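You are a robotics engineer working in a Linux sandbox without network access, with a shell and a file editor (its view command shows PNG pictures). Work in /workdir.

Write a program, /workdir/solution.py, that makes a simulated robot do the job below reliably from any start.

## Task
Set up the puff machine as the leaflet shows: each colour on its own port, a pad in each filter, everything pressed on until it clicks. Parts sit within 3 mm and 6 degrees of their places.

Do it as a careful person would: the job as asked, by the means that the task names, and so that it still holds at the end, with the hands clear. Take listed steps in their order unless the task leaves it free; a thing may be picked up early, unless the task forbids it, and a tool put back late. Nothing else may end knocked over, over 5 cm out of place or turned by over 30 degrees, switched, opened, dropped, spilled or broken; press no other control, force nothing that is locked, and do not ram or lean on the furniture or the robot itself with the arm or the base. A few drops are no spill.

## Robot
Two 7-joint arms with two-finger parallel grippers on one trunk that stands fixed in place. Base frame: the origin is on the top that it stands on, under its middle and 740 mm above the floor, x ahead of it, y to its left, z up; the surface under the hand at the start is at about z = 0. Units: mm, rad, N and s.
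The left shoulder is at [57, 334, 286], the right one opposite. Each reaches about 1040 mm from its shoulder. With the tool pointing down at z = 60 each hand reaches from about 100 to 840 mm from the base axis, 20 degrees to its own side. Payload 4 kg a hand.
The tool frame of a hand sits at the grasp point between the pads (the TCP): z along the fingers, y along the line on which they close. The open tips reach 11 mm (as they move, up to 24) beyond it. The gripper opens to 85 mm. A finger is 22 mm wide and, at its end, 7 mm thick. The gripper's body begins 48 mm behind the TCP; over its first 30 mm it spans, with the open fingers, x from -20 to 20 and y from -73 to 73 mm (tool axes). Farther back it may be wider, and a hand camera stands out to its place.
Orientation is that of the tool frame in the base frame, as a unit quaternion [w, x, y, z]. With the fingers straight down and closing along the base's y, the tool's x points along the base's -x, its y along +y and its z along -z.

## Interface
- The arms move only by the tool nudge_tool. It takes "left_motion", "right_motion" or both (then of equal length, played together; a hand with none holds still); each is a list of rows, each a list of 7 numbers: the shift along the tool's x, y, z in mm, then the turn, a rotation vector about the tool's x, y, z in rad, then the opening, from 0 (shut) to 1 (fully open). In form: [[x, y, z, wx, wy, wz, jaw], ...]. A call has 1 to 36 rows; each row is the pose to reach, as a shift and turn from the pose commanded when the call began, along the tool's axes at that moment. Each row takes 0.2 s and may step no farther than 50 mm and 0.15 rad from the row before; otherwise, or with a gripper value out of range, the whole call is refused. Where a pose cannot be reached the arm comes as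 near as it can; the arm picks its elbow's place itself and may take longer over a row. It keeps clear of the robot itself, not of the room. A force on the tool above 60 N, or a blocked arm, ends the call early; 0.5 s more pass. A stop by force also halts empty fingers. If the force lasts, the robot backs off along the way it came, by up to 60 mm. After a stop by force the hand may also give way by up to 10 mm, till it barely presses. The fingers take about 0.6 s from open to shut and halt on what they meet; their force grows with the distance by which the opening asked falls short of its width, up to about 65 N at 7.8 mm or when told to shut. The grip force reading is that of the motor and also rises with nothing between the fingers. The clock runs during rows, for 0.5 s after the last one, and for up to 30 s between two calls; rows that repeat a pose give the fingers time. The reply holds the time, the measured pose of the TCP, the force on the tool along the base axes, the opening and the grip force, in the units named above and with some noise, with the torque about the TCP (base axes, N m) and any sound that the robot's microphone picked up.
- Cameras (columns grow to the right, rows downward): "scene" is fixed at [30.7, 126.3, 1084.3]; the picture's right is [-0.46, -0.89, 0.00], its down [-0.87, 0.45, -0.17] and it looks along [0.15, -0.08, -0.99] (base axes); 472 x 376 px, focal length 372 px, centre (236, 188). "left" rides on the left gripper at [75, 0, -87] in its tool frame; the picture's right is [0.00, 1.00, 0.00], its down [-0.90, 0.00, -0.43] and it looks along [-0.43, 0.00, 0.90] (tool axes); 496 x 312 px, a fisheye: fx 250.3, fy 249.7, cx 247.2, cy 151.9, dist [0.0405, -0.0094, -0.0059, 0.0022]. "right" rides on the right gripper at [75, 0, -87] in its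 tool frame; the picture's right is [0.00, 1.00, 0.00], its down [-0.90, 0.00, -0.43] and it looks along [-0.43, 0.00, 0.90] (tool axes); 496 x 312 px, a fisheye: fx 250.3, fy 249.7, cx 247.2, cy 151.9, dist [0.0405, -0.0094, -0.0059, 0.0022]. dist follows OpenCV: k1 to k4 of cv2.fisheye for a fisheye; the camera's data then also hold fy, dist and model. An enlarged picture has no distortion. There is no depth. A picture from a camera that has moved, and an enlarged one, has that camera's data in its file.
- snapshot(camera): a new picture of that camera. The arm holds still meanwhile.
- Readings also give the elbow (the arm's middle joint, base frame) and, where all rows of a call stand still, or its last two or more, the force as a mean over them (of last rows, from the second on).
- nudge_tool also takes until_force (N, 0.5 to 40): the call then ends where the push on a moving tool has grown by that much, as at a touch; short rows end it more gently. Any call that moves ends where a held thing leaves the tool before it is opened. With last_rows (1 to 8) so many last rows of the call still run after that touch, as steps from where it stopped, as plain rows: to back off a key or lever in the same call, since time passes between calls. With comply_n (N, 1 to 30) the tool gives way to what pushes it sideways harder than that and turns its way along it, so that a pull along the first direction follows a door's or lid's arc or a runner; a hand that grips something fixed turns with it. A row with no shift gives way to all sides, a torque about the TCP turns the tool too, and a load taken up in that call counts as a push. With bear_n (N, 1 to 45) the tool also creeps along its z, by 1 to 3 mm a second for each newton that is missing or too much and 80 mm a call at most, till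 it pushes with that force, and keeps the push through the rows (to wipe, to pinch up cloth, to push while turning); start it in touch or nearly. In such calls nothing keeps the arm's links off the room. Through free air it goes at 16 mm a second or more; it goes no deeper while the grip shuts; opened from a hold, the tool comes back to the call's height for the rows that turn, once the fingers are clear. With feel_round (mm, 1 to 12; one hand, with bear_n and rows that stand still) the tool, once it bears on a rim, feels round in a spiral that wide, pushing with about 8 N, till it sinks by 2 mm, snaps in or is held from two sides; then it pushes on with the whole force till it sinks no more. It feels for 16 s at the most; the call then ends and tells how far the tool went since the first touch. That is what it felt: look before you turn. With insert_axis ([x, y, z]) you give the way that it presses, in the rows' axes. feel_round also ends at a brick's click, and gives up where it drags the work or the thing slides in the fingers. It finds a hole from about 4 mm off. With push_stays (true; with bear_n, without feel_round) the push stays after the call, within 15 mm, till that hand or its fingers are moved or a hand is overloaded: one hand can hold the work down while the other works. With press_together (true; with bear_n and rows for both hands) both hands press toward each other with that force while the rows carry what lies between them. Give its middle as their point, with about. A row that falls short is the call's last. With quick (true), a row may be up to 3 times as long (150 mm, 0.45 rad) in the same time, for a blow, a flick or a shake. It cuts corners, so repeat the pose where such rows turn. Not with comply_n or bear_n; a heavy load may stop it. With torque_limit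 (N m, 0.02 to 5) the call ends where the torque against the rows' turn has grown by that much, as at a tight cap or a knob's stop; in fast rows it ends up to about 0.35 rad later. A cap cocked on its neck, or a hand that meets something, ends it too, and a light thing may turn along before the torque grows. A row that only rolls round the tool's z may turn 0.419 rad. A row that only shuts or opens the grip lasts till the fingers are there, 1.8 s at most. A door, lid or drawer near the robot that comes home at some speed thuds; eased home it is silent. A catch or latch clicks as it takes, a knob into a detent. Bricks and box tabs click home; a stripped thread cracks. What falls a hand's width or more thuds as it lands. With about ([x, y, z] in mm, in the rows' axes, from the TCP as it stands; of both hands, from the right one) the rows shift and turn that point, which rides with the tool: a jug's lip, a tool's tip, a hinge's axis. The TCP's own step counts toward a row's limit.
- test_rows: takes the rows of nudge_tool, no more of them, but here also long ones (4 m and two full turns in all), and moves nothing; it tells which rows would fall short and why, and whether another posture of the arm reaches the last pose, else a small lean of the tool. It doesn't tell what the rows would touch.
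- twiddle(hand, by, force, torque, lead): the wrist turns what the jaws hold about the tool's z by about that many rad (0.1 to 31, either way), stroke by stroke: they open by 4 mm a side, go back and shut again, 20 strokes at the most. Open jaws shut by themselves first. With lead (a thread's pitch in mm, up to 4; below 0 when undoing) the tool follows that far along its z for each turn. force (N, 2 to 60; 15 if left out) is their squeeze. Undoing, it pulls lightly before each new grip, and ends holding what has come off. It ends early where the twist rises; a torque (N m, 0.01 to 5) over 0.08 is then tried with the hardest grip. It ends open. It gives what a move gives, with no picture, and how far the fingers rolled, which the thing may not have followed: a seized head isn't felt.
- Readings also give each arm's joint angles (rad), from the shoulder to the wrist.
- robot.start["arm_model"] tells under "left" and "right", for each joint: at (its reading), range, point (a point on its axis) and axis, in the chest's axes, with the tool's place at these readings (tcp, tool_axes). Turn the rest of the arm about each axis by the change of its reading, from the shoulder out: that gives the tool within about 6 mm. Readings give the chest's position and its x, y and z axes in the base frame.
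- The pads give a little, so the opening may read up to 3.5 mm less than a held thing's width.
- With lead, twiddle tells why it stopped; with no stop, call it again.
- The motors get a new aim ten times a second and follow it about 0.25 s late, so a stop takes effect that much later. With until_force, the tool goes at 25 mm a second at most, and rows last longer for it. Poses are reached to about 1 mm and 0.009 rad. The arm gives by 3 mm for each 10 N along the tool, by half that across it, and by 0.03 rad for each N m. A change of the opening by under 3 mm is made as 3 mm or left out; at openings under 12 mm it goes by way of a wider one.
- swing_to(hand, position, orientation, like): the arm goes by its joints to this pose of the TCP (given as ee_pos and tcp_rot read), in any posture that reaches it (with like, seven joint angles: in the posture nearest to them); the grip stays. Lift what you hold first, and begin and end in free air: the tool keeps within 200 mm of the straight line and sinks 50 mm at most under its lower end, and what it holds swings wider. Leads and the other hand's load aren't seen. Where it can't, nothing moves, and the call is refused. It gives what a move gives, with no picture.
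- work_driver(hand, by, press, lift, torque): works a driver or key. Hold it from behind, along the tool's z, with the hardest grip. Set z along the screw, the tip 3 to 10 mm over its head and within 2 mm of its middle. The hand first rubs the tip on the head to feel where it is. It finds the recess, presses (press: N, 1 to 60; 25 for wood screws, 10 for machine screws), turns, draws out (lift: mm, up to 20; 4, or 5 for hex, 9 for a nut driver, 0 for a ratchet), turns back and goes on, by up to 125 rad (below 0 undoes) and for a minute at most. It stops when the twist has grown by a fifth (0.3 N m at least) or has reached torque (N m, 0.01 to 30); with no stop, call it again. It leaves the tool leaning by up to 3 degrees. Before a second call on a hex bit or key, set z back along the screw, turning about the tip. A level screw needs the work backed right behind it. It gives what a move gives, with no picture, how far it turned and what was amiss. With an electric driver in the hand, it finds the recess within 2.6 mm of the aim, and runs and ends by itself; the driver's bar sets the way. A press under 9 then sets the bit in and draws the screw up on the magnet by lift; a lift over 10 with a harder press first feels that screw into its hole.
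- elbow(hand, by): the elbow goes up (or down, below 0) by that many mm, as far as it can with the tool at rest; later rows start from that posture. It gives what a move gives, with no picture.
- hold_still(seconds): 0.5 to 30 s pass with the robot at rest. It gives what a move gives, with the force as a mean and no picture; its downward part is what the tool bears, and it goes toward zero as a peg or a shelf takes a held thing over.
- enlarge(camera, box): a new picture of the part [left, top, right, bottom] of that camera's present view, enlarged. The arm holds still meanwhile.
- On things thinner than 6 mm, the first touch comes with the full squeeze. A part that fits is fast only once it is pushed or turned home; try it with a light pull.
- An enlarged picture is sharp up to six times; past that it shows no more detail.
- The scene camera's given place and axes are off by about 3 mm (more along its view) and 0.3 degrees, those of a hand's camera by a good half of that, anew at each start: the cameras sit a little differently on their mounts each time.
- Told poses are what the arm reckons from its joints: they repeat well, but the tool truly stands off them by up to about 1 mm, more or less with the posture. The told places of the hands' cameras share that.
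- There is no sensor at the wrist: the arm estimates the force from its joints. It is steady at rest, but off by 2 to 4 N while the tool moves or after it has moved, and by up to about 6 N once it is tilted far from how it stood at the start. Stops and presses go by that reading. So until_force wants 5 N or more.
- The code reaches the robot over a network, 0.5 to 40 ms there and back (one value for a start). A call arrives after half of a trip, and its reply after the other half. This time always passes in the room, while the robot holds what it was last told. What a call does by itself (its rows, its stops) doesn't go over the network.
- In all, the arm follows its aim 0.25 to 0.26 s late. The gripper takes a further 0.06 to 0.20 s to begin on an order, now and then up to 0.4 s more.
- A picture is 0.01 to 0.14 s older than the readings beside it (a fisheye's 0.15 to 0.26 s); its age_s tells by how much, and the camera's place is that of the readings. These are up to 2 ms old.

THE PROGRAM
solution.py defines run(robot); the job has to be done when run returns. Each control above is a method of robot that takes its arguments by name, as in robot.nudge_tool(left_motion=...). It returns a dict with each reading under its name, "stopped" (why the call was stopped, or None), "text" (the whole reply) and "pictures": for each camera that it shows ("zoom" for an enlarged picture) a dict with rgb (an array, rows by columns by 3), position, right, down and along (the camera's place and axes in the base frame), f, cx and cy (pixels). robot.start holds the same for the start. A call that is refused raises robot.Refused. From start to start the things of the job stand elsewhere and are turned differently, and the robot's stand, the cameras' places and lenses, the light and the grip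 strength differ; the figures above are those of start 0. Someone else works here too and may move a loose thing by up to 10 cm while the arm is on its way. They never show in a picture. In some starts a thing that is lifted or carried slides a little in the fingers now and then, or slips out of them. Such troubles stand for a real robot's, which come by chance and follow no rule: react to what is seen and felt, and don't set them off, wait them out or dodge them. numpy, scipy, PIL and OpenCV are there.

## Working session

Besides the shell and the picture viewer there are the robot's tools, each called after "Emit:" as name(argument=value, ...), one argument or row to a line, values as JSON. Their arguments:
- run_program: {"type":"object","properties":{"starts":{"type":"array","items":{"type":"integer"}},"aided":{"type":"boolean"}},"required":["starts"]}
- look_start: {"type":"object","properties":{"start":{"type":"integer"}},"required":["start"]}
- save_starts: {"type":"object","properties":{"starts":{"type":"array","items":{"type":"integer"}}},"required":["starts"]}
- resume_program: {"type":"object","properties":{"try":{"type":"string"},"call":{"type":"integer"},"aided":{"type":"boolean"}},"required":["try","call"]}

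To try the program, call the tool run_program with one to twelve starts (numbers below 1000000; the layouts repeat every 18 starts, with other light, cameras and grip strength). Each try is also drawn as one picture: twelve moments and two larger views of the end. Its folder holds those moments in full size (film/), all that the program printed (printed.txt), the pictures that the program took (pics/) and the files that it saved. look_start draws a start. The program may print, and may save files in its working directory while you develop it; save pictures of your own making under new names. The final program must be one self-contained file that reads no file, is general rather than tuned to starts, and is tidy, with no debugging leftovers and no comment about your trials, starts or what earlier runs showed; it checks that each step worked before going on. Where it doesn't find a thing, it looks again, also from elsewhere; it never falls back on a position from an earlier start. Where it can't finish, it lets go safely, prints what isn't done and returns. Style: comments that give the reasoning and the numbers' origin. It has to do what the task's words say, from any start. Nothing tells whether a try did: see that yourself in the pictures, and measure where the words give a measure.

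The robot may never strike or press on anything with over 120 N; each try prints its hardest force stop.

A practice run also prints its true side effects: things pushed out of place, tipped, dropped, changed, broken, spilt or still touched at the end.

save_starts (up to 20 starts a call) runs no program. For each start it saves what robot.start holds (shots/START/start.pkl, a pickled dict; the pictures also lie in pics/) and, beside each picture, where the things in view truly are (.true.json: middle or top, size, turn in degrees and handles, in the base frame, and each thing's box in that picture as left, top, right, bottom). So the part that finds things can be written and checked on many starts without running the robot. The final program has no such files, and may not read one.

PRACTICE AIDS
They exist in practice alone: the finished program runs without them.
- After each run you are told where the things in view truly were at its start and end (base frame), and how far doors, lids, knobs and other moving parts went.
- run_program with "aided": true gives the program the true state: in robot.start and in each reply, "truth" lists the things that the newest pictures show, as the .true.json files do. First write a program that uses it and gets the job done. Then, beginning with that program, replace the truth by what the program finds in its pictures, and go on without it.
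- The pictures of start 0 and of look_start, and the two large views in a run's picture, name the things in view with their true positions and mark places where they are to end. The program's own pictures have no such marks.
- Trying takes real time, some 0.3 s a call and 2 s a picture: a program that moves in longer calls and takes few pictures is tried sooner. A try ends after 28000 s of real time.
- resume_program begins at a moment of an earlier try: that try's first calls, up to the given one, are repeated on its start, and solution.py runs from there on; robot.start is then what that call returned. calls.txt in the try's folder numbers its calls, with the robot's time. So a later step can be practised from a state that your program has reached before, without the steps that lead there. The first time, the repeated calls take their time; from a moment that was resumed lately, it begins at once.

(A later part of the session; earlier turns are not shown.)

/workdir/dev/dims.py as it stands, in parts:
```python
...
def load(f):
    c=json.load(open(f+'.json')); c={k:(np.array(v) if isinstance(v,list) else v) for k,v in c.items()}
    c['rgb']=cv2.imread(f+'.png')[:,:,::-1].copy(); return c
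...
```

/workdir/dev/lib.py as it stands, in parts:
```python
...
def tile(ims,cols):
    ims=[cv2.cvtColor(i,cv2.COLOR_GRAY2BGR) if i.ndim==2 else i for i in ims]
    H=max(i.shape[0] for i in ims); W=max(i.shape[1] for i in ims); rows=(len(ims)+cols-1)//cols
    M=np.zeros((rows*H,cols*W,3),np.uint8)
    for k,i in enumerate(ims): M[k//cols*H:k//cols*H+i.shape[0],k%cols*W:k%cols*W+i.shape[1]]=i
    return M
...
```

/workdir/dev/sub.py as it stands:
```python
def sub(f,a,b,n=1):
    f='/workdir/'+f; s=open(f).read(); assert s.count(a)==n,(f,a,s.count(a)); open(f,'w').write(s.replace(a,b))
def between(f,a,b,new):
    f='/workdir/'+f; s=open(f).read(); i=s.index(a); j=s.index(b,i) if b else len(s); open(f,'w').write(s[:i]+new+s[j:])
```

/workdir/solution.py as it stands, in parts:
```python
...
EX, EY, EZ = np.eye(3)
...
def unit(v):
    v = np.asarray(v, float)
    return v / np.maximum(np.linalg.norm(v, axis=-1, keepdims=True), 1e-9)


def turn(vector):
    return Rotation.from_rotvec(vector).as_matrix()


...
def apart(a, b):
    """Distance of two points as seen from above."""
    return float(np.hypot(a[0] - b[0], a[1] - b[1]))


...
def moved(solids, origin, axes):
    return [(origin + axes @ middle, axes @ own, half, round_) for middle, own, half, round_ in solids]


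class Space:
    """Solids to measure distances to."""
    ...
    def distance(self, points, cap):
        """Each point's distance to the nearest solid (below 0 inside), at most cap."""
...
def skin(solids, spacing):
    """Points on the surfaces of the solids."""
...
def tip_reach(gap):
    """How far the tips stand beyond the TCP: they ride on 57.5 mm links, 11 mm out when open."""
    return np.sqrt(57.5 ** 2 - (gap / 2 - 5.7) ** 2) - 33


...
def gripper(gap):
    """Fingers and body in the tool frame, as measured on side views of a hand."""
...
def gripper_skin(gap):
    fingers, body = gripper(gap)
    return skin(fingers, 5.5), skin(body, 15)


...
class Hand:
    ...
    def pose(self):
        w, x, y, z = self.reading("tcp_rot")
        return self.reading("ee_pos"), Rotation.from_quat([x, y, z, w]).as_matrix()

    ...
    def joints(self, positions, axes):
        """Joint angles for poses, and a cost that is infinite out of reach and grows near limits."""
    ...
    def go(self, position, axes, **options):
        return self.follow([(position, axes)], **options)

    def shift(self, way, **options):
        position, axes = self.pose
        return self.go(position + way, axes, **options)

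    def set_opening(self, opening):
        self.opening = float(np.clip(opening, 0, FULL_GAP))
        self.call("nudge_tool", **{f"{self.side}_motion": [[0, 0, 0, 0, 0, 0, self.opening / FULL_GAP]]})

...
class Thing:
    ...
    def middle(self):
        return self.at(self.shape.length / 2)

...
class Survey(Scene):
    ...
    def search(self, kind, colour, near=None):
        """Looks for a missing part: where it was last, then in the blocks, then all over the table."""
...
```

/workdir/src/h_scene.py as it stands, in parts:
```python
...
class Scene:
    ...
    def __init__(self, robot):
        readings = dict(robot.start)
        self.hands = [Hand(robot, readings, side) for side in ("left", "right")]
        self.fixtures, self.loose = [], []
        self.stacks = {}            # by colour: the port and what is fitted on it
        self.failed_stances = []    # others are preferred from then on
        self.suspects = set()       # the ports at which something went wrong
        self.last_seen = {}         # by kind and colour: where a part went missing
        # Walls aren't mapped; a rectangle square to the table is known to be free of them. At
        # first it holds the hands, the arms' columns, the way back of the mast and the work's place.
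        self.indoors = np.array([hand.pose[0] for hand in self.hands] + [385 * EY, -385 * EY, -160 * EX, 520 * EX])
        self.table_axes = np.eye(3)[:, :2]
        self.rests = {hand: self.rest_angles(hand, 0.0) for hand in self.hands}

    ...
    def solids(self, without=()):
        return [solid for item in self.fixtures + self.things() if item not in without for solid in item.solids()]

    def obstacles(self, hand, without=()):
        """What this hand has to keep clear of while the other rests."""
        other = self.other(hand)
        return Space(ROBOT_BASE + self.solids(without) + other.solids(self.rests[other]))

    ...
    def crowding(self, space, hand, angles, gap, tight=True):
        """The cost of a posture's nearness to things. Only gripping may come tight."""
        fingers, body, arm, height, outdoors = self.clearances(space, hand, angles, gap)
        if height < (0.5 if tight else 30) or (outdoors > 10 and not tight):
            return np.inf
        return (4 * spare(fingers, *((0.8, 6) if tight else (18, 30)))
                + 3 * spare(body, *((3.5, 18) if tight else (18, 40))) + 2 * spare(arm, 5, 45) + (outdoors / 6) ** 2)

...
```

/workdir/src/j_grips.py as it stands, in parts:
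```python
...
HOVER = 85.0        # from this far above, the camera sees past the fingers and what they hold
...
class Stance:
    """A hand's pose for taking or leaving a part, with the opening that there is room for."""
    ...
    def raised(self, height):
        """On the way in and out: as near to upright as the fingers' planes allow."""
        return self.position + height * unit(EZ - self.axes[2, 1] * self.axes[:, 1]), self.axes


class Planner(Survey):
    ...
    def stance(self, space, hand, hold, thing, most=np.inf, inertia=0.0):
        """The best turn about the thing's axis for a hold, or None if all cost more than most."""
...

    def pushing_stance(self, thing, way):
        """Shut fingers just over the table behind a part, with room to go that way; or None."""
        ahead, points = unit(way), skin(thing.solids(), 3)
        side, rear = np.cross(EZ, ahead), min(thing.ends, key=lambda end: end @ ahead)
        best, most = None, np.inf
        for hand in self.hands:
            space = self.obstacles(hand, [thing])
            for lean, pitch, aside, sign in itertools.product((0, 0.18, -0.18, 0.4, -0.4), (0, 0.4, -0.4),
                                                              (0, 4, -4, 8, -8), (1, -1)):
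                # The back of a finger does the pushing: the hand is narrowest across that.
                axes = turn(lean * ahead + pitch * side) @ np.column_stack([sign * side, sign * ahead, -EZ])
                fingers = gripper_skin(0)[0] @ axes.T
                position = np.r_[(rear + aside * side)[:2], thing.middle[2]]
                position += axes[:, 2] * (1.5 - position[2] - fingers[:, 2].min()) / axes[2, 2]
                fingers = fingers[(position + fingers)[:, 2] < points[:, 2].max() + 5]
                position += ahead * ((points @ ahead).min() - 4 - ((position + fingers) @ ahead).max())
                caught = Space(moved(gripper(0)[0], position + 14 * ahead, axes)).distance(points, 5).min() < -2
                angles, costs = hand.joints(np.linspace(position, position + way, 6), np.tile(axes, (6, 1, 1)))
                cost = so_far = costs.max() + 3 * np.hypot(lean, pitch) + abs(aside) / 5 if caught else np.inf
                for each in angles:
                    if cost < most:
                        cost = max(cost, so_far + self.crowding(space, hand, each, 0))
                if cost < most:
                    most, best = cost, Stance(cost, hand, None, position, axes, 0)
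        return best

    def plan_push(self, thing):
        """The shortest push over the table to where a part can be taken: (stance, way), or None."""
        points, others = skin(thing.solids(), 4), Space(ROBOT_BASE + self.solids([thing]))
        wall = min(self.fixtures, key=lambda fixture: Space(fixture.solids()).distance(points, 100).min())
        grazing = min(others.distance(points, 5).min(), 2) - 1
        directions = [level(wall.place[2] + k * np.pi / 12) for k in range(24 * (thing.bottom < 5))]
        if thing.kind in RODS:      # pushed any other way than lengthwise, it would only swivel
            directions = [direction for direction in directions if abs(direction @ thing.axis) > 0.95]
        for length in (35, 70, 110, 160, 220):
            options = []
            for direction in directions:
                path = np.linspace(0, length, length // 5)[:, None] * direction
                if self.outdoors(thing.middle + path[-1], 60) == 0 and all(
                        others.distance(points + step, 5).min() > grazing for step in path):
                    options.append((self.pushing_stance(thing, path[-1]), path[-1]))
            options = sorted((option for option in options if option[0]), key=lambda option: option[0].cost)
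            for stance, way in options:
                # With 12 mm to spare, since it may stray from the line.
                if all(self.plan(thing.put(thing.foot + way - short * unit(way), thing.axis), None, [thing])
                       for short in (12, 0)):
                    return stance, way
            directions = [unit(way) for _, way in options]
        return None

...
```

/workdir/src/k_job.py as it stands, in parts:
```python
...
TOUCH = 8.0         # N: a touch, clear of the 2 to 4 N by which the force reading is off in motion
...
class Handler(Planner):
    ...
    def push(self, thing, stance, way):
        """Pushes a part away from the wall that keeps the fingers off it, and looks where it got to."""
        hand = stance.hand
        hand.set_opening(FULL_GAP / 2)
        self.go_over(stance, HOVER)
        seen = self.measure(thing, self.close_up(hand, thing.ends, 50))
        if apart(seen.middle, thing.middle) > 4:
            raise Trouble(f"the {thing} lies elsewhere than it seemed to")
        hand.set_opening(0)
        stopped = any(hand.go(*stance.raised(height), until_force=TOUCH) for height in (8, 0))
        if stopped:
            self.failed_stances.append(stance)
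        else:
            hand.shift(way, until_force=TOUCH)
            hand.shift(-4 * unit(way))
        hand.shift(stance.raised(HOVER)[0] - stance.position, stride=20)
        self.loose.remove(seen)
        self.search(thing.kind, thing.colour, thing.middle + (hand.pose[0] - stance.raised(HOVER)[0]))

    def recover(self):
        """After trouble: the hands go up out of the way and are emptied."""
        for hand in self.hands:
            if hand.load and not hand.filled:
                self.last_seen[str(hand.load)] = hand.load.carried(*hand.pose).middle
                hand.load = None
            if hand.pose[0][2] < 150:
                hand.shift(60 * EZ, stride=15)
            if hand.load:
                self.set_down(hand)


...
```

View /tmp/a.png

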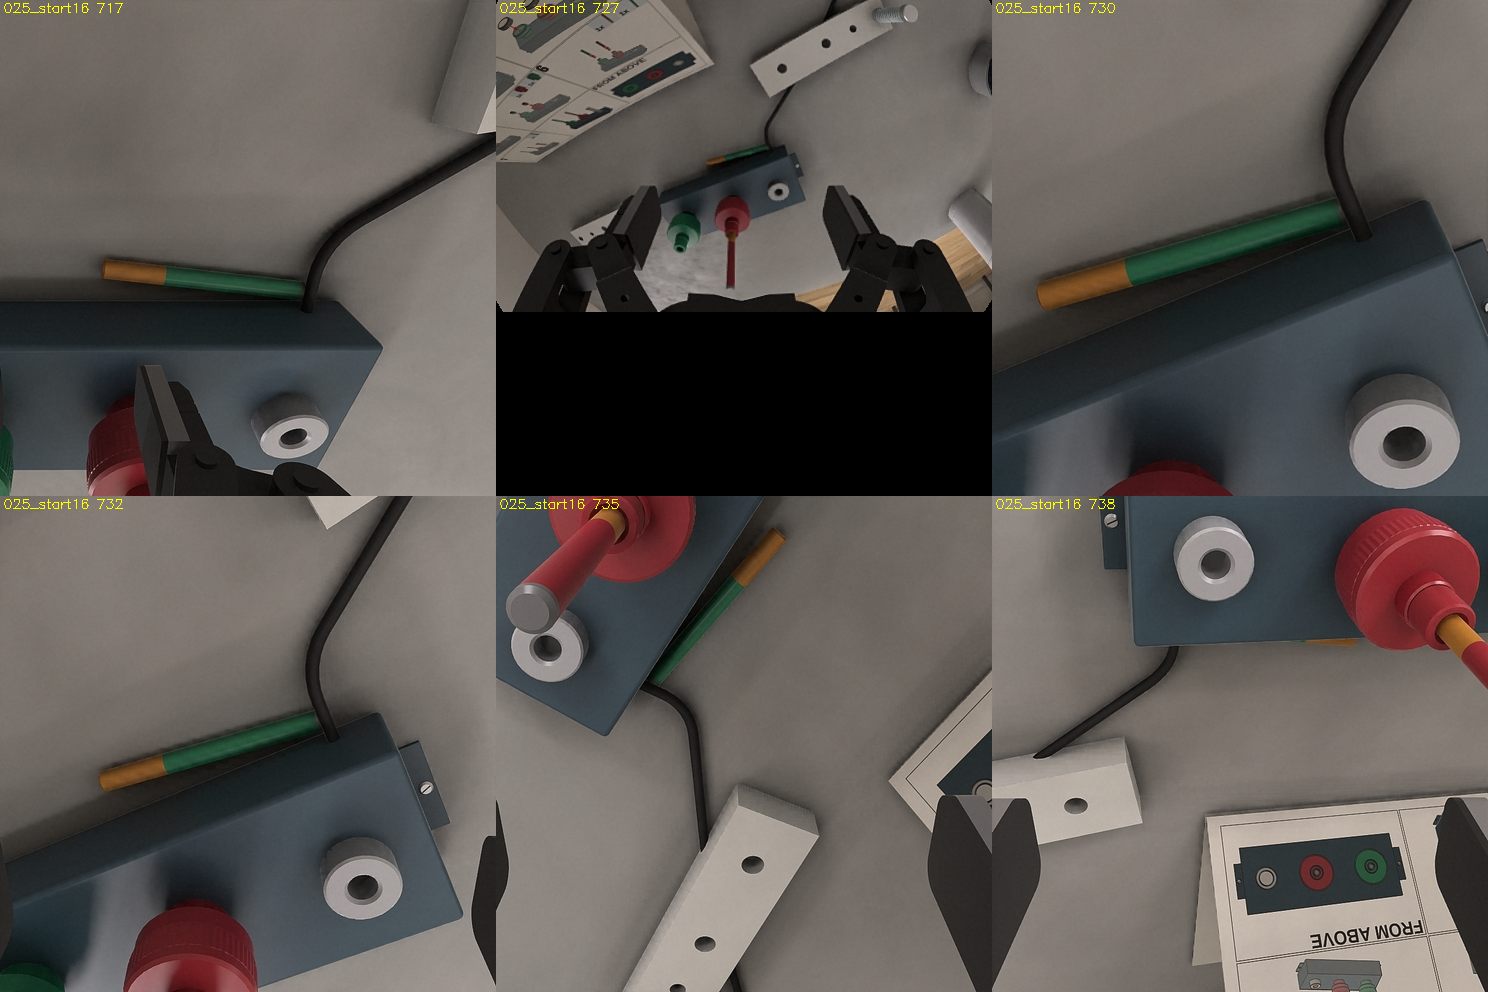

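```bash
cd /workdir; grep -n -i "cord\|cable" src/*.py; sed -n 1,75p src/f_fixtures.py
```

```text
src/d_arm.py:36:        self.bias = np.zeros(3)             # by which it reckons the ports to be off their records
src/i_survey.py:129:        """Takes a part in; a record of it at another place is out of date then."""
src/i_survey.py:273:        """Looks where the block stands now, in case someone has moved it; returns its record."""
src/k_job.py:13:        """Brings the records round a loose part up to date. Returns its own."""


# ---------------------------------------------------------------- machine, blocks and leaflet

MACHINE = np.array([117.5, 45, 42])         # half length, half width, height
BLOCK = np.array([105, 26, 24])
BLOCK_HOLES = (-90, -70, -45, 0, 45, 70, 90)    # four of these, by which way round it lies
# The leaflet is an A3 board that leans back by 30 degrees; its frame sits at its lower edge.
BOARD = np.array([210, 297])
BOARD_AXES = np.column_stack([EX, (0, 0.5, 0.866), (0, -0.866, 0.5)])


class Fixture:
    """A large thing that stays on the table, at a place (x, y, yaw)."""

    def __init__(self, kind, place):
        self.kind, self.place = kind, np.array(place, float)
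        self.origin, self.axes = np.r_[place[:2], 0], about_z(place[2])
        self.size = (MACHINE if kind == "machine" else BLOCK).astype(float)
        self.top = float(self.size[2])

    def carries(self, point):
        """Whether its flat top is under the point."""
        return self.kind != "leaflet" and bool((np.abs((point - self.origin) @ self.axes)[:2] < self.size[:2]).all())

    def corners(self):
        """Points on the table that it surely covers."""
        xs, ys = ((-200, 200), (0, 150)) if self.kind == "leaflet" else np.outer(self.size[:2], (-1, 1))
        return self.origin + np.array(list(itertools.product(xs, ys, [0]))) @ self.axes.T

    def solids(self):
        local = [box(self.size * (-1, -1, 0), self.size)]
        if self.kind == "machine":          # the tabs that it is screwed down by
            local.append(box((-self.size[0] - 11, -24, 0), (self.size[0] + 11, 24, 5)))
        if self.kind == "leaflet":          # board and stand, with spare room: it is placed less exactly
            local = [box((-216, 0, -12), (216, 303, 6), axes=BOARD_AXES), box((-216, 80, 0), (216, 195, 130))]
        return moved(local, self.origin, self.axes)


def table_grid(cell):
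    """Points of the table's plane as far as the arms reach, x down the rows."""
    x, y = np.meshgrid(np.arange(-100, 1150, cell), np.arange(-900, 900, cell), indexing="ij")
    return np.dstack([x, y, 0 * x])


def mosaic(views, images, points, masks=None):
    """The mean of what the views show at the points; near views count most."""
    total, weight = 0, 1e-9
    for k, (view, image) in enumerate(zip(views, images)):
        seen = view.sample(view.free if masks is None else masks[k], points) > 0.99
        seen = seen * 300 / np.linalg.norm(points - view.eye, axis=-1)
        total, weight = total + seen ** 2 * view.sample(image, points), weight + seen ** 2
    return (total / weight).astype(np.float32)


def rim(half_x, half_y, grown, spacing):
    """Points round a rectangle, pushed outward by grown; their order doesn't depend on that."""
    xs, ys = (np.linspace(-half + 4, half - 4, int(2 * half / spacing) + 1) for half in (half_x, half_y))
    return np.array([(x, side * (half_y + grown), 0) for x in xs for side in (-1, 1)]
                    + [(side * (half_x + grown), y, 0) for y in ys for side in (-1, 1)])


def face(half_x, half_y, spacing):
    return np.array([(x, y, 0) for x in np.arange(-half_x + 4, half_x - 3, spacing)
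                     for y in np.arange(-half_y + 4, half_y - 3, spacing)])


def scan(views, images, inside, outside, yaws, cell, masks=None):
    """For each yaw and table cell: how much more the images show inside a pattern than outside."""
    grid = table_grid(cell)
    points = np.vstack([inside, outside])
    weights = np.r_[np.full(len(inside), 1 / len(inside)), np.full(len(outside), -1 / len(outside))]
    reach = int(np.hypot(points[:, 0], points[:, 1]).max() / cell) + 2
    scores = np.zeros((len(yaws), *grid.shape[:2]), np.float32)
    heights = points[:, 2].round()
```

```bash
cd /workdir; python - <<'E'
exec(open('/workdir/dev/sub.py').read())
between('src/j_grips.py',"    def pushing_stance(","    def plan_push(",'''    def pushing_stance(self, thing, way):
        """Shut fingers just over the table behind a part, with room to go that way; or None."""
        ahead, points = unit(way), skin(thing.solids(), 3)
        side, rear = np.cross(EZ, ahead), min(thing.ends, key=lambda end: end @ ahead)
        if any(apart(rear - 12 * ahead, spot) < 25 for spot in self.failed_pushes):
            return None
        best, most = None, np.inf
        for hand in self.hands:
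            space = self.obstacles(hand, [thing])
            for lean, pitch, aside, sign in itertools.product((0, 0.18, -0.18, 0.4, -0.4), (0, 0.4, -0.4),
                                                              (0, 4, -4, 8, -8), (1, -1)):
                # The back of a finger does the pushing: the hand is narrowest across that.
                axes = turn(lean * ahead + pitch * side) @ np.column_stack([sign * side, sign * ahead, -EZ])
                fingers = gripper_skin(0)[0] @ axes.T
                position = np.r_[(rear + aside * side)[:2], thing.middle[2]]
                position += axes[:, 2] * (1.5 - position[2] - fingers[:, 2].min()) / axes[2, 2]
                fingers = fingers[(position + fingers)[:, 2] < points[:, 2].max() + 5]
                position += ahead * ((points @ ahead).min() - 4 - ((position + fingers) @ ahead).max())
                caught = Space(moved(gripper(0)[0], position + 14 * ahead, axes)).distance(points, 5).min() < -2
                angles, costs = hand.joints(np.linspace(position, position + way, 6), np.tile(axes, (6, 1, 1)))
                cost = so_far = costs.max() + 3 * np.hypot(lean, pitch) + abs(aside) / 5 if caught else np.inf
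                for each in angles:
                    if cost < most:
                        cost = max(cost, so_far + self.crowding(space, hand, each, 0))
                if cost < most:
                    most, best = cost, Stance(cost, hand, None, position, axes, 0)
        return best

''')
between('src/k_job.py',"        hand.set_opening(0)\n        stopped = any(","    def recover(",'''        hand.set_opening(0)
        down = not any(hand.go(*stance.raised(height), until_force=TOUCH) for height in (8, 0))
        if not down or hand.shift(way, until_force=TOUCH):      # it met what isn't mapped, such as the cord
            position, axes = hand.pose
            self.failed_pushes.append(position + tip_reach(0) * axes[:, 2])
        gone = (hand.pose[0] - stance.position) * (1, 1, 0)
        hand.shift(-4 * down * unit(way))
        hand.shift(stance.raised(HOVER)[0] - stance.position, stride=20)
        self.loose.remove(seen)
        self.search(thing.kind, thing.colour, thing.middle + gone)

''')
sub('src/h_scene.py',"""        self.suspects = set() ""","""        self.failed_pushes = []     # where the fingertips got stuck
        self.suspects = set() """)
E
python dev/build.py; python -c "import ast;ast.parse(open('solution.py').read())"; awk 'length>120' solution.py; python -m pyflakes solution.py 2>&1 | head; sed -n '/def push(/,/def recover/p' solution.py
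```

```text
python3.13: No module named pyflakes
    def push(self, thing, stance, way):
        """Pushes a part away from the wall that keeps the fingers off it, and looks where it got to."""
        hand = stance.hand
        hand.set_opening(FULL_GAP / 2)
        self.go_over(stance, HOVER)
        seen = self.measure(thing, self.close_up(hand, thing.ends, 50))
        if apart(seen.middle, thing.middle) > 4:
            raise Trouble(f"the {thing} lies elsewhere than it seemed to")
        hand.set_opening(0)
        down = not any(hand.go(*stance.raised(height), until_force=TOUCH) for height in (8, 0))
        if not down or hand.shift(way, until_force=TOUCH):      # it met what isn't mapped, such as the cord
            position, axes = hand.pose
            self.failed_pushes.append(position + tip_reach(0) * axes[:, 2])
        gone = (hand.pose[0] - stance.position) * (1, 1, 0)
        hand.shift(-4 * down * unit(way))
        hand.shift(stance.raised(HOVER)[0] - stance.position, stride=20)
        self.loose.remove(seen)
        self.search(thing.kind, thing.colour, thing.middle + gone)

    def recover(self):
```

```bash
cd /workdir; cp solution.py /tmp/final_b.py
```

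```text
(no output)
```

Emit:
run_program(
  starts=[2000,2004,2006,2007,2011,2014,2015,3032,3050,4001,4017,5009],
)

```text
start 2000: the program ran to its end; ended at 807 s after 526 calls; force stops 0; side effects: none; picture: runs/026_start2000/film.png
truly, at the start (base frame, mm): filter pad middle [810.0, 112.0, 7.0], turned 59.0 degrees; filter pad middle [196.0, 82.0, 7.0], turned 126.0 degrees; green filter cup middle [722.0, -94.0, 15.0], turned 15.0 degrees; green filter cover middle [532.0, 208.0, 15.0], turned -65.0 degrees; green seal middle [596.0, -22.0, 9.0], turned 82.0 degrees; green e-cigarette middle [910.0, 7.0, 56.0], turned 174.0 degrees; red filter cup middle [646.0, 109.0, 15.0], turned 165.0 degrees; red filter cover middle [916.0, -159.0, 15.0], turned 156.0 degrees; red seal middle [706.0, 56.0, 9.0], turned 43.0 degrees; red e-cigarette middle [209.0, -109.0, 56.0], turned -155.0 degrees; flow tube middle [168.0, -128.0, 58.0], turned -155.0 degrees; puff machine leaflet middle [602.0, -278.0, 133.0], turned 169.0 degrees; parts block middle [249.0, -90.0, 12.0], turned -155.0 degrees
truly, at the end (base frame, mm): green filter cup middle [628.0, 35.0, 59.0], turned 14.0 degrees; green filter cover middle [628.0, 35.0, 83.0], turned -79.0 degrees; green seal middle [628.0, 35.0, 101.0], turned -43.0 degrees; green e-cigarette middle [628.0, 35.0, 151.0], turned 162.0 degrees; red filter cup middle [542.0, 35.0, 59.0], turned 171.0 degrees; red filter cover middle [542.0, 35.0, 83.0], turned 131.0 degrees; red seal middle [542.0, 35.0, 101.0], turned -95.0 degrees; red e-cigarette middle [542.0, 35.0, 151.0], turned -79.0 degrees; flow tube middle [466.0, 35.0, 90.0], turned -75.0 degrees
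Trying again: the left hand was stopped on its way: stopped in row 4 (left hand): the held thing left the tool; the commanded pose is now the measured one.

start 2004: the program ran to its end; ended at 661 s after 446 calls; force stops 0; side effects: none; picture: runs/026_start2004/film.png
truly, at the start (base frame, mm): filter pad middle [175.0, 218.0, 7.0], turned -147.0 degrees; filter pad middle [188.0, -18.0, 7.0], turned 52.0 degrees; green filter cup middle [208.0, 211.0, 15.0], turned -49.0 degrees; green filter cover middle [425.0, 57.0, 15.0], turned -158.0 degrees; green seal middle [345.0, -348.0, 10.0], turned 121.0 degrees; green e-cigarette middle [364.0, 434.0, 56.0], turned -85.0 degrees; red filter cup middle [211.0, 92.0, 15.0], turned 97.0 degrees; red filter cover middle [195.0, 498.0, 15.0], turned 60.0 degrees; red seal middle [446.0, 231.0, 9.0], turned 168.0 degrees; red e-cigarette middle [453.0, -186.0, 56.0], turned -52.0 degrees; flow tube middle [481.0, -222.0, 58.0], turned -52.0 degrees; puff machine leaflet middle [576.0, 176.0, 133.0], turned -90.0 degrees; parts block middle [425.0, -151.0, 12.0], turned -52.0 degrees; parts block middle [367.0, 389.0, 12.0], turned -85.0 degrees
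truly, at the end (base frame, mm): filter pad middle [315.0, 91.0, 75.0], turned -177.0 degrees; filter pad middle [316.0, 178.0, 75.0], turned -3.0 degrees; green filter cup middle [315.0, 178.0, 59.0], turned -44.0 degrees; green filter cover middle [315.0, 178.0, 83.0], turned -138.0 degrees; green seal middle [315.0, 178.0, 101.0], turned -142.0 degrees; green e-cigarette middle [315.0, 178.0, 151.0], turned -88.0 degrees; red filter cup middle [315.0, 92.0, 59.0], turned 76.0 degrees; red filter cover middle [315.0, 92.0, 83.0], turned 94.0 degrees; red seal middle [315.0, 92.0, 101.0], turned 68.0 degrees; red e-cigarette middle [315.0, 92.0, 152.0], turned -4.0 degrees; flow tube middle [315.0, 16.0, 90.0], turned -49.0 degrees

start 2006: the program ran to its end; ended at 759 s after 468 calls; force stops 0; side effects: none; picture: runs/026_start2006/film.png
truly, at the start (base frame, mm): filter pad middle [126.0, 160.0, 7.0], turned 164.0 degrees; filter pad middle [355.0, -408.0, 7.0], turned -151.0 degrees; green filter cup middle [246.0, 319.0, 15.0], turned 51.0 degrees; green filter cover middle [96.0, -450.0, 15.0], turned 120.0 degrees; green seal middle [217.0, -297.0, 9.0], turned 18.0 degrees; green e-cigarette middle [347.0, 244.0, 56.0], turned -92.0 degrees; red filter cup middle [357.0, -512.0, 15.0], turned -1.0 degrees; red filter cover middle [160.0, -10.0, 15.0], turned -139.0 degrees; red seal middle [420.0, -16.0, 9.0], turned 7.0 degrees; red e-cigarette middle [243.0, -350.0, 56.0], turned -103.0 degrees; flow tube middle [233.0, -394.0, 58.0], turned -103.0 degrees; puff machine leaflet middle [584.0, -12.0, 133.0], turned -99.0 degrees; parts block middle [253.0, -306.0, 12.0], turned -103.0 degrees; parts block middle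 [346.0, 199.0, 12.0], turned -92.0 degrees
truly, at the end (base frame, mm): filter pad middle [315.0, -58.0, 75.0], turned 93.0 degrees; filter pad middle [315.0, 29.0, 75.0], turned -162.0 degrees; green filter cup middle [315.0, 28.0, 59.0], turned 66.0 degrees; green filter cover middle [315.0, 28.0, 83.0], turned 140.0 degrees; green seal middle [315.0, 28.0, 101.0], turned 80.0 degrees; green e-cigarette middle [315.0, 27.0, 151.0], turned -155.0 degrees; red filter cup middle [315.0, -58.0, 59.0], turned -22.0 degrees; red filter cover middle [315.0, -58.0, 83.0], turned -134.0 degrees; red seal middle [315.0, -58.0, 101.0], turned -70.0 degrees; red e-cigarette middle [315.0, -58.0, 151.0], turned -107.0 degrees; flow tube middle [315.0, -134.0, 90.0], turned -110.0 degrees; puff machine leaflet middle [584.0, -12.0, 133.0], turned -99.0 degrees

start 2007: the program ran to its end; ended at 743 s after 473 calls; force stops 0; side effects: none; picture: runs/026_start2007/film.png
truly, at the start (base frame, mm): filter pad middle [172.0, 318.0, 7.0], turned -110.0 degrees; filter pad middle [478.0, -293.0, 7.0], turned 164.0 degrees; green filter cup middle [267.0, 276.0, 15.0], turned -164.0 degrees; green filter cover middle [167.0, -163.0, 15.0], turned 8.0 degrees; green seal middle [193.0, -314.0, 10.0], turned -12.0 degrees; green e-cigarette middle [382.0, 299.0, 56.0], turned -91.0 degrees; red filter cup middle [158.0, 58.0, 15.0], turned -159.0 degrees; red filter cover middle [266.0, 184.0, 15.0], turned -2.0 degrees; red seal middle [183.0, 213.0, 9.0], turned -27.0 degrees; red e-cigarette middle [302.0, -342.0, 56.0], turned -97.0 degrees; flow tube middle [297.0, -387.0, 58.0], turned -97.0 degrees; puff machine leaflet middle [552.0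, 72.0, 133.0], turned -98.0 degrees; parts block middle [308.0, -298.0, 12.0], turned -97.0 degrees; parts block middle [380.0, 254.0, 12.0], turned -91.0 degrees
truly, at the end (base frame, mm): filter pad middle [315.0, 78.0, 75.0], turned -114.0 degrees; filter pad middle [315.0, -8.0, 75.0], turned 164.0 degrees; green filter cup middle [315.0, 78.0, 59.0], turned -169.0 degrees; green filter cover middle [315.0, 78.0, 83.0], turned 73.0 degrees; green seal middle [315.0, 78.0, 101.0], turned 45.0 degrees; green e-cigarette middle [316.0, 78.0, 151.0], turned -158.0 degrees; red filter cup middle [315.0, -8.0, 59.0], turned 158.0 degrees; red filter cover middle [315.0, -8.0, 83.0], turned 8.0 degrees; red seal middle [315.0, -8.0, 101.0], turned 102.0 degrees; red e-cigarette middle [315.0, -8.0, 151.0], turned -104.0 degrees; flow tube middle [315.0, -84.0, 90.0], turned -109.0 degrees; puff machine leaflet middle [552.0, 72.0, 133.0], turned -98.0 degrees

start 2011: the program ran to its end; ended at 693 s after 459 calls; force stops 0; side effects: none; picture: runs/026_start2011/film.png
truly, at the start (base frame, mm): filter pad middle [137.0, 173.0, 7.0], turned 162.0 degrees; filter pad middle [489.0, -414.0, 7.0], turned -108.0 degrees; green filter cup middle [410.0, -204.0, 15.0], turned -131.0 degrees; green filter cover middle [139.0, -409.0, 15.0], turned -141.0 degrees; green seal middle [196.0, -616.0, 10.0], turned 28.0 degrees; green e-cigarette middle [403.0, 89.0, 56.0], turned -119.0 degrees; red filter cup middle [207.0, -248.0, 15.0], turned 1.0 degrees; red filter cover middle [148.0, -133.0, 15.0], turned 98.0 degrees; red seal middle [137.0, 135.0, 9.0], turned -109.0 degrees; red e-cigarette middle [343.0, -531.0, 56.0], turned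 -94.0 degrees; flow tube middle [339.0, -576.0, 58.0], turned -94.0 degrees; puff machine leaflet middle [599.0, -137.0, 133.0], turned -84.0 degrees; parts block middle [382.0, 49.0, 12.0], turned -119.0 degrees; parts block middle [346.0, -486.0, 12.0], turned -94.0 degrees
truly, at the end (base frame, mm): filter pad middle [315.0, -122.0, 75.0], turned 157.0 degrees; filter pad middle [315.0, -208.0, 75.0], turned -38.0 degrees; green filter cup middle [315.0, -122.0, 59.0], turned -156.0 degrees; green filter cover middle [315.0, -122.0, 83.0], turned -107.0 degrees; green seal middle [315.0, -122.0, 101.0], turned -22.0 degrees; green e-cigarette middle [315.0, -122.0, 152.0], turned -139.0 degrees; red filter cup middle [315.0, -208.0, 59.0], turned 21.0 degrees; red filter cover middle [315.0, -208.0, 83.0], turned 132.0 degrees; red seal middle [315.0, -208.0, 101.0], turned 63.0 degrees; red e-cigarette middle [315.0, -208.0, 151.0], turned -42.0 degrees; flow tube middle [315.0, -284.0, 90.0], turned -1.0 degrees; parts block middle [346.0, -486.0, 12.0], turned -94.0 degrees; puff machine leaflet middle [599.0, -137.0, 133.0], turned -84.0 degrees
Trying again: the fingers shut to 0.0 mm on the green cover.
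Trying again: the green cover is no longer where it was.

start 2014: the program ran to its end; ended at 855 s after 550 calls; force stops 0; side effects: none; picture: runs/026_start2014/film.png
truly, at the start (base frame, mm): filter pad middle [787.0, 249.0, 7.0], turned -45.0 degrees; filter pad middle [268.0, -30.0, 7.0], turned -47.0 degrees; green filter cup middle [571.0, 167.0, 15.0], turned 174.0 degrees; green filter cover middle [388.0, 149.0, 15.0], turned 9.0 degrees; green seal middle [422.0, 67.0, 9.0], turned 18.0 degrees; green e-cigarette middle [872.0, 13.0, 56.0], turned -176.0 degrees; red filter cup middle [490.0, -44.0, 15.0], turned 119.0 degrees; red filter cover middle [636.0, -39.0, 15.0], turned 28.0 degrees; red seal middle [895.0, 126.0, 9.0], turned 49.0 degrees; red e-cigarette middle [282.0, -144.0, 56.0], turned -171.0 degrees; flow tube middle [237.0, -151.0, 58.0], turned -171.0 degrees; parts block middle [326.0, -137.0, 12.0], turned -171.0 degrees; puff machine leaflet middle [686.0, -269.0, 133.0], turned 179.0 degrees
truly, at the end (base frame, mm): green filter cup middle [628.0, 35.0, 59.0], turned -172.0 degrees; green filter cover middle [628.0, 35.0, 83.0], turned -42.0 degrees; green seal middle [628.0, 35.0, 101.0], turned -165.0 degrees; green e-cigarette middle [628.0, 35.0, 151.0], turned -171.0 degrees; red filter cup middle [542.0, 35.0, 59.0], turned 139.0 degrees; red filter cover middle [542.0, 35.0, 83.0], turned -8.0 degrees; red seal middle [542.0, 35.0, 101.0], turned -144.0 degrees; red e-cigarette middle [542.0, 35.0, 152.0], turned -104.0 degrees; flow tube middle [466.0, 35.0, 90.0], turned -166.0 degrees; parts block middle [326.0, -137.0, 12.0], turned -171.0 degrees
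Trying again: the left hand was stopped on its way: stopped in row 4 (left hand): the held thing left the tool; the commanded pose is now the measured one.
Trying again: the left hand was stopped on its way: stopped in row 6 (left hand): the held thing left the tool; the commanded pose is now the measured one.

start 2015: the program ran to its end; ended at 629 s after 428 calls; force stops 0; side effects: none; picture: runs/026_start2015/film.png
truly, at the start (base frame, mm): filter pad middle [232.0, 257.0, 7.0], turned -17.0 degrees; filter pad middle [442.0, -249.0, 7.0], turned 47.0 degrees; green filter cup middle [413.0, 296.0, 16.0], turned 99.0 degrees; green filter cover middle [419.0, -97.0, 15.0], turned 81.0 degrees; green seal middle [404.0, -65.0, 9.0], turned 114.0 degrees; green e-cigarette middle [413.0, 380.0, 56.0], turned -119.0 degrees; red filter cup middle [195.0, -159.0, 15.0], turned -99.0 degrees; red filter cover middle [202.0, 117.0, 15.0], turned 49.0 degrees; red seal middle [422.0, 117.0, 10.0], turned -159.0 degrees; red e-cigarette middle [337.0, -209.0, 56.0], turned -88.0 degrees; flow tube middle [339.0, -254.0, 58.0], turned -88.0 degrees; parts block middle [391.0, 341.0, 12.0], turned -119.0 degrees; puff machine leaflet middle [608.0, 184.0, 133.0], turned -82.0 degrees; parts block middle [335.0, -164.0, 12.0], turned -88.0 degrees
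truly, at the end (base frame, mm): filter pad middle [315.0, 178.0, 75.0], turned -29.0 degrees; filter pad middle [315.0, 91.0, 75.0], turned 47.0 degrees; green filter cup middle [315.0, 178.0, 59.0], turned 22.0 degrees; green filter cover middle [315.0, 178.0, 83.0], turned 141.0 degrees; green seal middle [315.0, 178.0, 101.0], turned 59.0 degrees; green e-cigarette middle [315.0, 178.0, 151.0], turned -176.0 degrees; red filter cup middle [315.0, 92.0, 59.0], turned -37.0 degrees; red filter cover middle [315.0, 92.0, 83.0], turned 24.0 degrees; red seal middle [315.0, 92.0, 101.0], turned -136.0 degrees; red e-cigarette middle [316.0, 92.0, 152.0], turned -20.0 degrees; flow tube middle [315.0, 16.0, 90.0], turned -83.0 degrees

start 3032: the program ran to its end; ended at 770 s after 470 calls; force stops 0; side effects: none; picture: runs/026_start3032/film.png
truly, at the start (base frame, mm): filter pad middle [126.0, 160.0, 7.0], turned 164.0 degrees; filter pad middle [355.0, -408.0, 7.0], turned -152.0 degrees; green filter cup middle [246.0, 319.0, 15.0], turned 51.0 degrees; green filter cover middle [96.0, -450.0, 15.0], turned 120.0 degrees; green seal middle [217.0, -297.0, 9.0], turned 18.0 degrees; green e-cigarette middle [348.0, 244.0, 56.0], turned -92.0 degrees; red filter cup middle [357.0, -512.0, 15.0], turned -1.0 degrees; red filter cover middle [160.0, -10.0, 15.0], turned -139.0 degrees; red seal middle [420.0, -16.0, 9.0], turned 7.0 degrees; red e-cigarette middle [243.0, -350.0, 56.0], turned -103.0 degrees; flow tube middle [233.0, -394.0, 58.0], turned -103.0 degrees; puff machine leaflet middle [584.0, -12.0, 133.0], turned -99.0 degrees; parts block middle [253.0, -306.0, 12.0], turned -103.0 degrees; parts block middle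 [346.0, 199.0, 12.0], turned -92.0 degrees
truly, at the end (base frame, mm): filter pad middle [316.0, -59.0, 75.0], turned 164.0 degrees; filter pad middle [316.0, 28.0, 75.0], turned -161.0 degrees; green filter cup middle [315.0, 28.0, 59.0], turned 68.0 degrees; green filter cover middle [315.0, 28.0, 83.0], turned 140.0 degrees; green seal middle [315.0, 28.0, 101.0], turned 56.0 degrees; green e-cigarette middle [315.0, 28.0, 151.0], turned -92.0 degrees; red filter cup middle [315.0, -58.0, 59.0], turned 34.0 degrees; red filter cover middle [315.0, -58.0, 83.0], turned -133.0 degrees; red seal middle [315.0, -58.0, 101.0], turned -70.0 degrees; red e-cigarette middle [315.0, -58.0, 151.0], turned -106.0 degrees; flow tube middle [315.0, -134.0, 90.0], turned -110.0 degrees; puff machine leaflet middle [584.0, -12.0, 133.0], turned -99.0 degrees

start 3050: the program ran to its end; ended at 776 s after 485 calls; force stops 0; side effects: none; picture: runs/026_start3050/film.png
truly, at the start (base frame, mm): filter pad middle [126.0, 160.0, 7.0], turned 164.0 degrees; filter pad middle [355.0, -408.0, 7.0], turned -151.0 degrees; green filter cup middle [246.0, 319.0, 15.0], turned 51.0 degrees; green filter cover middle [96.0, -450.0, 15.0], turned 120.0 degrees; green seal middle [217.0, -297.0, 9.0], turned 18.0 degrees; green e-cigarette middle [347.0, 244.0, 56.0], turned -92.0 degrees; red filter cup middle [357.0, -512.0, 15.0], turned -1.0 degrees; red filter cover middle [160.0, -10.0, 15.0], turned -139.0 degrees; red seal middle [420.0, -16.0, 9.0], turned 7.0 degrees; red e-cigarette middle [243.0, -350.0, 56.0], turned -103.0 degrees; flow tube middle [233.0, -394.0, 58.0], turned -103.0 degrees; puff machine leaflet middle [584.0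, -12.0, 133.0], turned -99.0 degrees; parts block middle [253.0, -306.0, 12.0], turned -103.0 degrees; parts block middle [346.0, 199.0, 12.0], turned -92.0 degrees
truly, at the end (base frame, mm): filter pad middle [315.0, -58.0, 75.0], turned 94.0 degrees; filter pad middle [315.0, 28.0, 75.0], turned -161.0 degrees; green filter cup middle [315.0, 28.0, 59.0], turned 66.0 degrees; green filter cover middle [315.0, 28.0, 83.0], turned 140.0 degrees; green seal middle [315.0, 28.0, 101.0], turned 80.0 degrees; green e-cigarette middle [315.0, 28.0, 151.0], turned -96.0 degrees; red filter cup middle [315.0, -58.0, 59.0], turned -19.0 degrees; red filter cover middle [315.0, -58.0, 83.0], turned -134.0 degrees; red seal middle [315.0, -58.0, 101.0], turned -28.0 degrees; red e-cigarette middle [315.0, -58.0, 151.0], turned -109.0 degrees; flow tube middle [315.0, -134.0, 90.0], turned -113.0 degrees; puff machine leaflet middle [584.0, -12.0, 133.0], turned -99.0 degrees
Trying again: the fingers shut to 0.0 mm on the red cup.
Trying again: the red cup is no longer where it was.

start 4001: the program ran to its end; ended at 690 s after 442 calls; force stops 0; side effects: none; picture: runs/026_start4001/film.png
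truly, at the start (base frame, mm): filter pad middle [112.0, 200.0, 7.0], turned 67.0 degrees; filter pad middle [184.0, -181.0, 7.0], turned 121.0 degrees; green filter cup middle [435.0, -23.0, 15.0], turned 33.0 degrees; green filter cover middle [437.0, 99.0, 15.0], turned 138.0 degrees; green seal middle [324.0, -67.0, 9.0], turned -49.0 degrees; green e-cigarette middle [331.0, 403.0, 56.0], turned -98.0 degrees; red filter cup middle [232.0, -46.0, 15.0], turned -169.0 degrees; red filter cover middle [440.0, 310.0, 15.0], turned -153.0 degrees; red seal middle [171.0, 192.0, 9.0], turned 0.0 degrees; red e-cigarette middle [292.0, -265.0, 56.0], turned -82.0 degrees; flow tube middle [298.0, -310.0, 58.0], turned -82.0 degrees; puff machine leaflet middle [611.0, 167.0, 133.0], turned -83.0 degrees; parts block middle [325.0, 359.0, 12.0], turned -98.0 degrees; parts block middle [285.0, -221.0, 12.0], turned -82.0 degrees
truly, at the end (base frame, mm): filter pad middle [314.0, 179.0, 75.0], turned 31.0 degrees; filter pad middle [315.0, 92.0, 75.0], turned 121.0 degrees; green filter cup middle [315.0, 178.0, 59.0], turned 38.0 degrees; green filter cover middle [315.0, 178.0, 83.0], turned 164.0 degrees; green seal middle [315.0, 178.0, 101.0], turned -99.0 degrees; green e-cigarette middle [315.0, 178.0, 151.0], turned -95.0 degrees; red filter cup middle [315.0, 92.0, 59.0], turned -160.0 degrees; red filter cover middle [315.0, 92.0, 83.0], turned -158.0 degrees; red seal middle [315.0, 92.0, 101.0], turned -22.0 degrees; red e-cigarette middle [315.0, 92.0, 153.0], turned -104.0 degrees; flow tube middle [315.0, 16.0, 90.0], turned -35.0 degrees

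start 4017: the program ran to its end; ended at 774 s after 487 calls; force stops 0; side effects: none; picture: runs/026_start4017/film.png
truly, at the start (base frame, mm): filter pad middle [508.0, 16.0, 7.0], turned 128.0 degrees; filter pad middle [211.0, -300.0, 7.0], turned 155.0 degrees; green filter cup middle [516.0, 65.0, 15.0], turned 172.0 degrees; green filter cover middle [465.0, -137.0, 15.0], turned -27.0 degrees; green seal middle [420.0, -368.0, 10.0], turned 90.0 degrees; green e-cigarette middle [274.0, 344.0, 56.0], turned -69.0 degrees; red filter cup middle [474.0, -30.0, 15.0], turned -39.0 degrees; red filter cover middle [219.0, -57.0, 15.0], turned -161.0 degrees; red seal middle [283.0, 428.0, 9.0], turned 29.0 degrees; red e-cigarette middle [342.0, -364.0, 56.0], turned -96.0 degrees; flow tube middle [337.0, -409.0, 58.0], turned -96.0 degrees; parts block middle [290.0, 302.0, 12.0], turned -69.0 degrees; puff machine leaflet middle [659.0, -39.0, 133.0], turned -90.0 degrees; parts block middle [348.0, -320.0, 12.0], turned -96.0 degrees
truly, at the end (base frame, mm): filter pad middle [314.0, 78.0, 75.0], turned 118.0 degrees; filter pad middle [315.0, -8.0, 75.0], turned 168.0 degrees; green filter cup middle [315.0, 78.0, 59.0], turned -168.0 degrees; green filter cover middle [315.0, 78.0, 83.0], turned 36.0 degrees; green seal middle [315.0, 78.0, 101.0], turned -160.0 degrees; green e-cigarette middle [315.0, 78.0, 151.0], turned -66.0 degrees; red filter cup middle [315.0, -8.0, 59.0], turned 4.0 degrees; red filter cover middle [315.0, -8.0, 83.0], turned -127.0 degrees; red seal middle [315.0, -8.0, 101.0], turned 50.0 degrees; red e-cigarette middle [315.0, -8.0, 152.0], turned -103.0 degrees; flow tube middle [315.0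, -84.0, 90.0], turned -81.0 degrees
Trying again: the fingers shut to 36.1 mm on the pad.
Trying again: the pad is no longer where it was.

start 5009: the program ran to its end; ended at 693 s after 450 calls; force stops 0; side effects: none; picture: runs/026_start5009/film.png
truly, at the start (base frame, mm): filter pad middle [112.0, 200.0, 7.0], turned 67.0 degrees; filter pad middle [184.0, -181.0, 7.0], turned 121.0 degrees; green filter cup middle [435.0, -23.0, 15.0], turned 33.0 degrees; green filter cover middle [437.0, 99.0, 15.0], turned 138.0 degrees; green seal middle [324.0, -67.0, 9.0], turned -49.0 degrees; green e-cigarette middle [332.0, 403.0, 56.0], turned -98.0 degrees; red filter cup middle [232.0, -46.0, 15.0], turned -170.0 degrees; red filter cover middle [440.0, 310.0, 15.0], turned -153.0 degrees; red seal middle [171.0, 192.0, 9.0], turned 0.0 degrees; red e-cigarette middle [291.0, -265.0, 56.0], turned -82.0 degrees; flow tube middle [298.0, -310.0, 58.0], turned -82.0 degrees; puff machine leaflet middle [611.0, 167.0, 133.0], turned -83.0 degrees; parts block middle [285.0, -221.0, 12.0], turned -82.0 degrees; parts block middle [325.0, 359.0, 12.0], turned -98.0 degrees
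truly, at the end (base frame, mm): filter pad middle [315.0, 177.0, 75.0], turned 32.0 degrees; filter pad middle [314.0, 92.0, 75.0], turned 120.0 degrees; green filter cup middle [315.0, 178.0, 59.0], turned 34.0 degrees; green filter cover middle [315.0, 178.0, 83.0], turned 139.0 degrees; green seal middle [315.0, 177.0, 101.0], turned -95.0 degrees; green e-cigarette middle [315.0, 177.0, 151.0], turned -73.0 degrees; red filter cup middle [315.0, 92.0, 59.0], turned -149.0 degrees; red filter cover middle [315.0, 92.0, 83.0], turned -158.0 degrees; red seal middle [315.0, 92.0, 101.0], turned -24.0 degrees; red e-cigarette middle [315.0, 92.0, 152.0], turned -101.0 degrees; flow tube middle [315.0, 16.0, 90.0], turned -36.0 degrees
```

```bash
cd /workdir; python - <<'E'
import pickle,glob,numpy as np
for d in sorted(glob.glob('runs/02[1235]_*')):
    try: L=pickle.load(open(d+'/log.pkl','rb'))
    except Exception as e: continue
    last={}
    for r in L:
        for t in r.get('truth',[]): last[t['name']]=t
    out=[]
    for c in('red','green'):
        cup=last.get(c+' filter cup'); 
        out.append(c[0]+' '+' '.join(f"{np.round(np.array(last[c+' '+k]['centre'])-np.r_[cup['centre'][:2],0],1).tolist()}/{last[c+' '+k]['tilt']}" for k in('seal','e-cigarette')))
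    print(d[5:],*out,last['flow tube']['centre'][2],last['flow tube']['tilt'])
E
grep -A7 "took red e-cig" runs/022_start9/trace.txt runs/025_start12/trace.txt | cut -c1-330
```

```text
021_start0 r [0.0, 0.0, 101.0]/1 [0.0, 0.0, 151.0]/0 g [0.0, 0.0, 101.0]/1 [0.0, 0.0, 151.0]/0 90.0 0
021_start4 r [0.0, 0.0, 101.0]/0 [0.0, 0.0, 151.0]/0 g [0.0, 0.0, 101.0]/1 [0.0, 0.0, 152.0]/0 91.0 1
021_start7 r [-147.0, 68.0, 10.0]/90 [109.0, -182.0, 56.0]/0 g [-99.0, -192.0, 10.0]/90 [165.0, 250.0, 56.0]/0 58.0 0
021_start9 r [0.0, 0.0, 101.0]/0 [32.0, -352.0, 21.0]/109 g [0.0, 0.0, 101.0]/2 [0.0, 0.0, 152.0]/0 88.0 0
022_start10 r [0.0, 0.0, 101.0]/0 [0.0, 0.0, 151.0]/0 g [0.0, 0.0, 101.0]/0 [0.0, 0.0, 151.0]/0 91.0 0
022_start11 r [-1.0, 0.0, 101.0]/1 [-1.0, 0.0, 152.0]/1 g [0.0, 0.0, 101.0]/0 [0.0, 0.0, 151.0]/0 90.0 1
022_start12 r [0.0, 0.0, 101.0]/0 [0.0, 0.0, 151.0]/0 g [0.0, 0.0, 101.0]/1 [0.0, 0.0, 152.0]/0 90.0 0
022_start14 r [0.0, 0.0, 101.0]/1 [0.0, 0.0, 151.0]/0 g [0.0, 0.0, 101.0]/1 [0.0, 0.0, 151.0]/0 90.0 0
022_start15 r [0.0, 0.0, 101.0]/0 [0.0, 0.0, 151.0]/0 g [0.0, 0.0, 101.0]/0 [0.0, 0.0, 151.0]/0 90.0 0
022_start16 r [0.0, 0.0, 101.0]/0 [0.0, 0.0, 152.0]/0 g [0.0, 0.0, 101.0]/0 [0.0, -1.0, 151.0]/1 90.0 0
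022_start17 r [0.0, 0.0, 101.0]/0 [0.0, 0.0, 151.0]/0 g [0.0, 0.0, 101.0]/2 [0.0, 0.0, 152.0]/0 90.0 0
022_start7 r [0.0, 0.0, 101.0]/0 [0.0, 0.0, 152.0]/0 g [0.0, 0.0, 101.0]/0 [0.0, 0.0, 151.0]/0 90.0 0
022_start9 r [1.0, 0.0, 101.0]/0 [0.0, 0.0, 151.0]/0 g [0.0, 0.0, 101.0]/1 [0.0, 0.0, 152.0]/0 90.0 0
023_start12 r [0.0, 0.0, 101.0]/1 [0.0, 0.0, 151.0]/1 g [0.0, 0.0, 101.0]/0 [0.0, 0.0, 152.0]/0 90.0 1
023_start16 r [0.0, 0.0, 101.0]/0 [0.0, 0.0, 151.0]/0 g [0.0, 0.0, 101.0]/1 [-1.0, 0.0, 151.0]/1 90.0 0
023_start7 r [0.0, 0.0, 101.0]/1 [1.0, 1.0, 151.0]/1 g [0.0, 0.0, 101.0]/1 [0.0, 0.0, 151.0]/0 90.0 1
023_start9 r [0.0, 1.0, 101.0]/1 [0.0, 1.0, 151.0]/1 g [0.0, 0.0, 101.0]/0 [0.0, 0.0, 152.0]/0 90.0 1
025_start12 r [0.0, 0.0, 101.0]/0 [0.0, 0.0, 151.0]/0 g [0.0, 0.0, 101.0]/1 [-1.0, 0.0, 151.0]/1 90.0 1
025_start16 r [0.0, 0.0, 101.0]/1 [-1.0, 0.0, 152.0]/1 g [0.0, 0.0, 101.0]/1 [-120.0, -61.0, 5.0]/90 90.0 0
025_start7 r [0.0, 0.0, 101.0]/0 [0.0, 1.0, 152.0]/1 g [0.0, 0.0, 101.0]/0 [0.0, 2.0, 151.0]/2 90.0 1
025_start908 r [0.0, 0.0, 101.0]/1 [0.0, -1.0, 152.0]/1 g [0.0, 0.0, 101.0]/0 [0.0, 0.0, 151.0]/0 90.0 1
runs/022_start9/trace.txt:  [370] took red e-cigarette right slant -14.9 lean 15 gap 9.6 open 25 cost 1.5 foot [17.8  0.  95.6]
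runs/022_start9/trace.txt-  [383] load slant -15.1 foot [18.1  0.5 95.9] gap 9.6 red e-cigarette q0.77 tilt 0/0 d[0.6, -0.8, -0.1]
runs/022_start9/trace.txt-  [380] aim lean 15 socket-port [-0.3  0.6]
runs/022_start9/trace.txt-  [386] press 18.6:0(2,1) 2.3:-1(2,2) 2.3:1(0,3) 2.2:6(0,2) 1.5:8(1,2) -0.2:10(2,2)*
runs/022_start9/trace.txt-  [384] touch at [ 0.1 -0.2 18.6] 
runs/022_start9/trace.txt-  [385] touch at [-0.4  0.2  2.3] 
runs/022_start9/trace.txt-  [395] inspect red e-cigarette q0.92 tilt 0/0 d[-0.3, -0.8, -1.2] [-0.8 -0.4 -1.5] [315.0, -8.0, 151.0]
runs/022_start9/trace.txt-[370..397] done ('e-cigarette', 'red') t 641.2
--
runs/025_start12/trace.txt:  [362] took red e-cigarette right slant 0.2 lean 0 gap 9.2 open 25 cost 1.1 foot [-0.4  0.  94.7]
runs/025_start12/trace.txt-[379] LAID red e-cigarette block [ 453. -264.    5.]
runs/025_start12/trace.txt-[..379] TROUBLE 1 test lay
runs/025_start12/trace.txt-  [402] seen red e-cigarette q0.90 tilt 90/90 d[0.6, 0.3, -0.1]
runs/025_start12/trace.txt:  [396] took red e-cigarette right slant -29.9 lean 60 gap 9.6 open 25 cost 7.0 foot [33.   0.  93.4]
runs/025_start12/trace.txt-  [411] load slant -30.0 foot [33.  -0.1 93.5] gap 9.6 red e-cigarette q0.78 tilt 0/0 d[0.5, -0.4, -0.0]
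runs/025_start12/trace.txt-  [408] aim lean 30 socket-port [ 0.  -0.4]
runs/025_start12/trace.txt-  [414] press 18.4:-0(-1,0) 1.6:-5(-1,1) 1.6:-1(-1,0) 1.5:4(-2,-1) 0.6:6(-2,-1)* -0.6:8(-2,-1)
runs/025_start12/trace.txt-  [412] touch at [-0.   0.1 18.4] 
runs/025_start12/trace.txt-  [413] touch at [-0.  -0.2  1.6] 
runs/025_start12/trace.txt-  [423] inspect True [315.0, -8.0, 151.0]
runs/025_start12/trace.txt-[379..425] done ('e-cigarette', 'red') t 722.3
```

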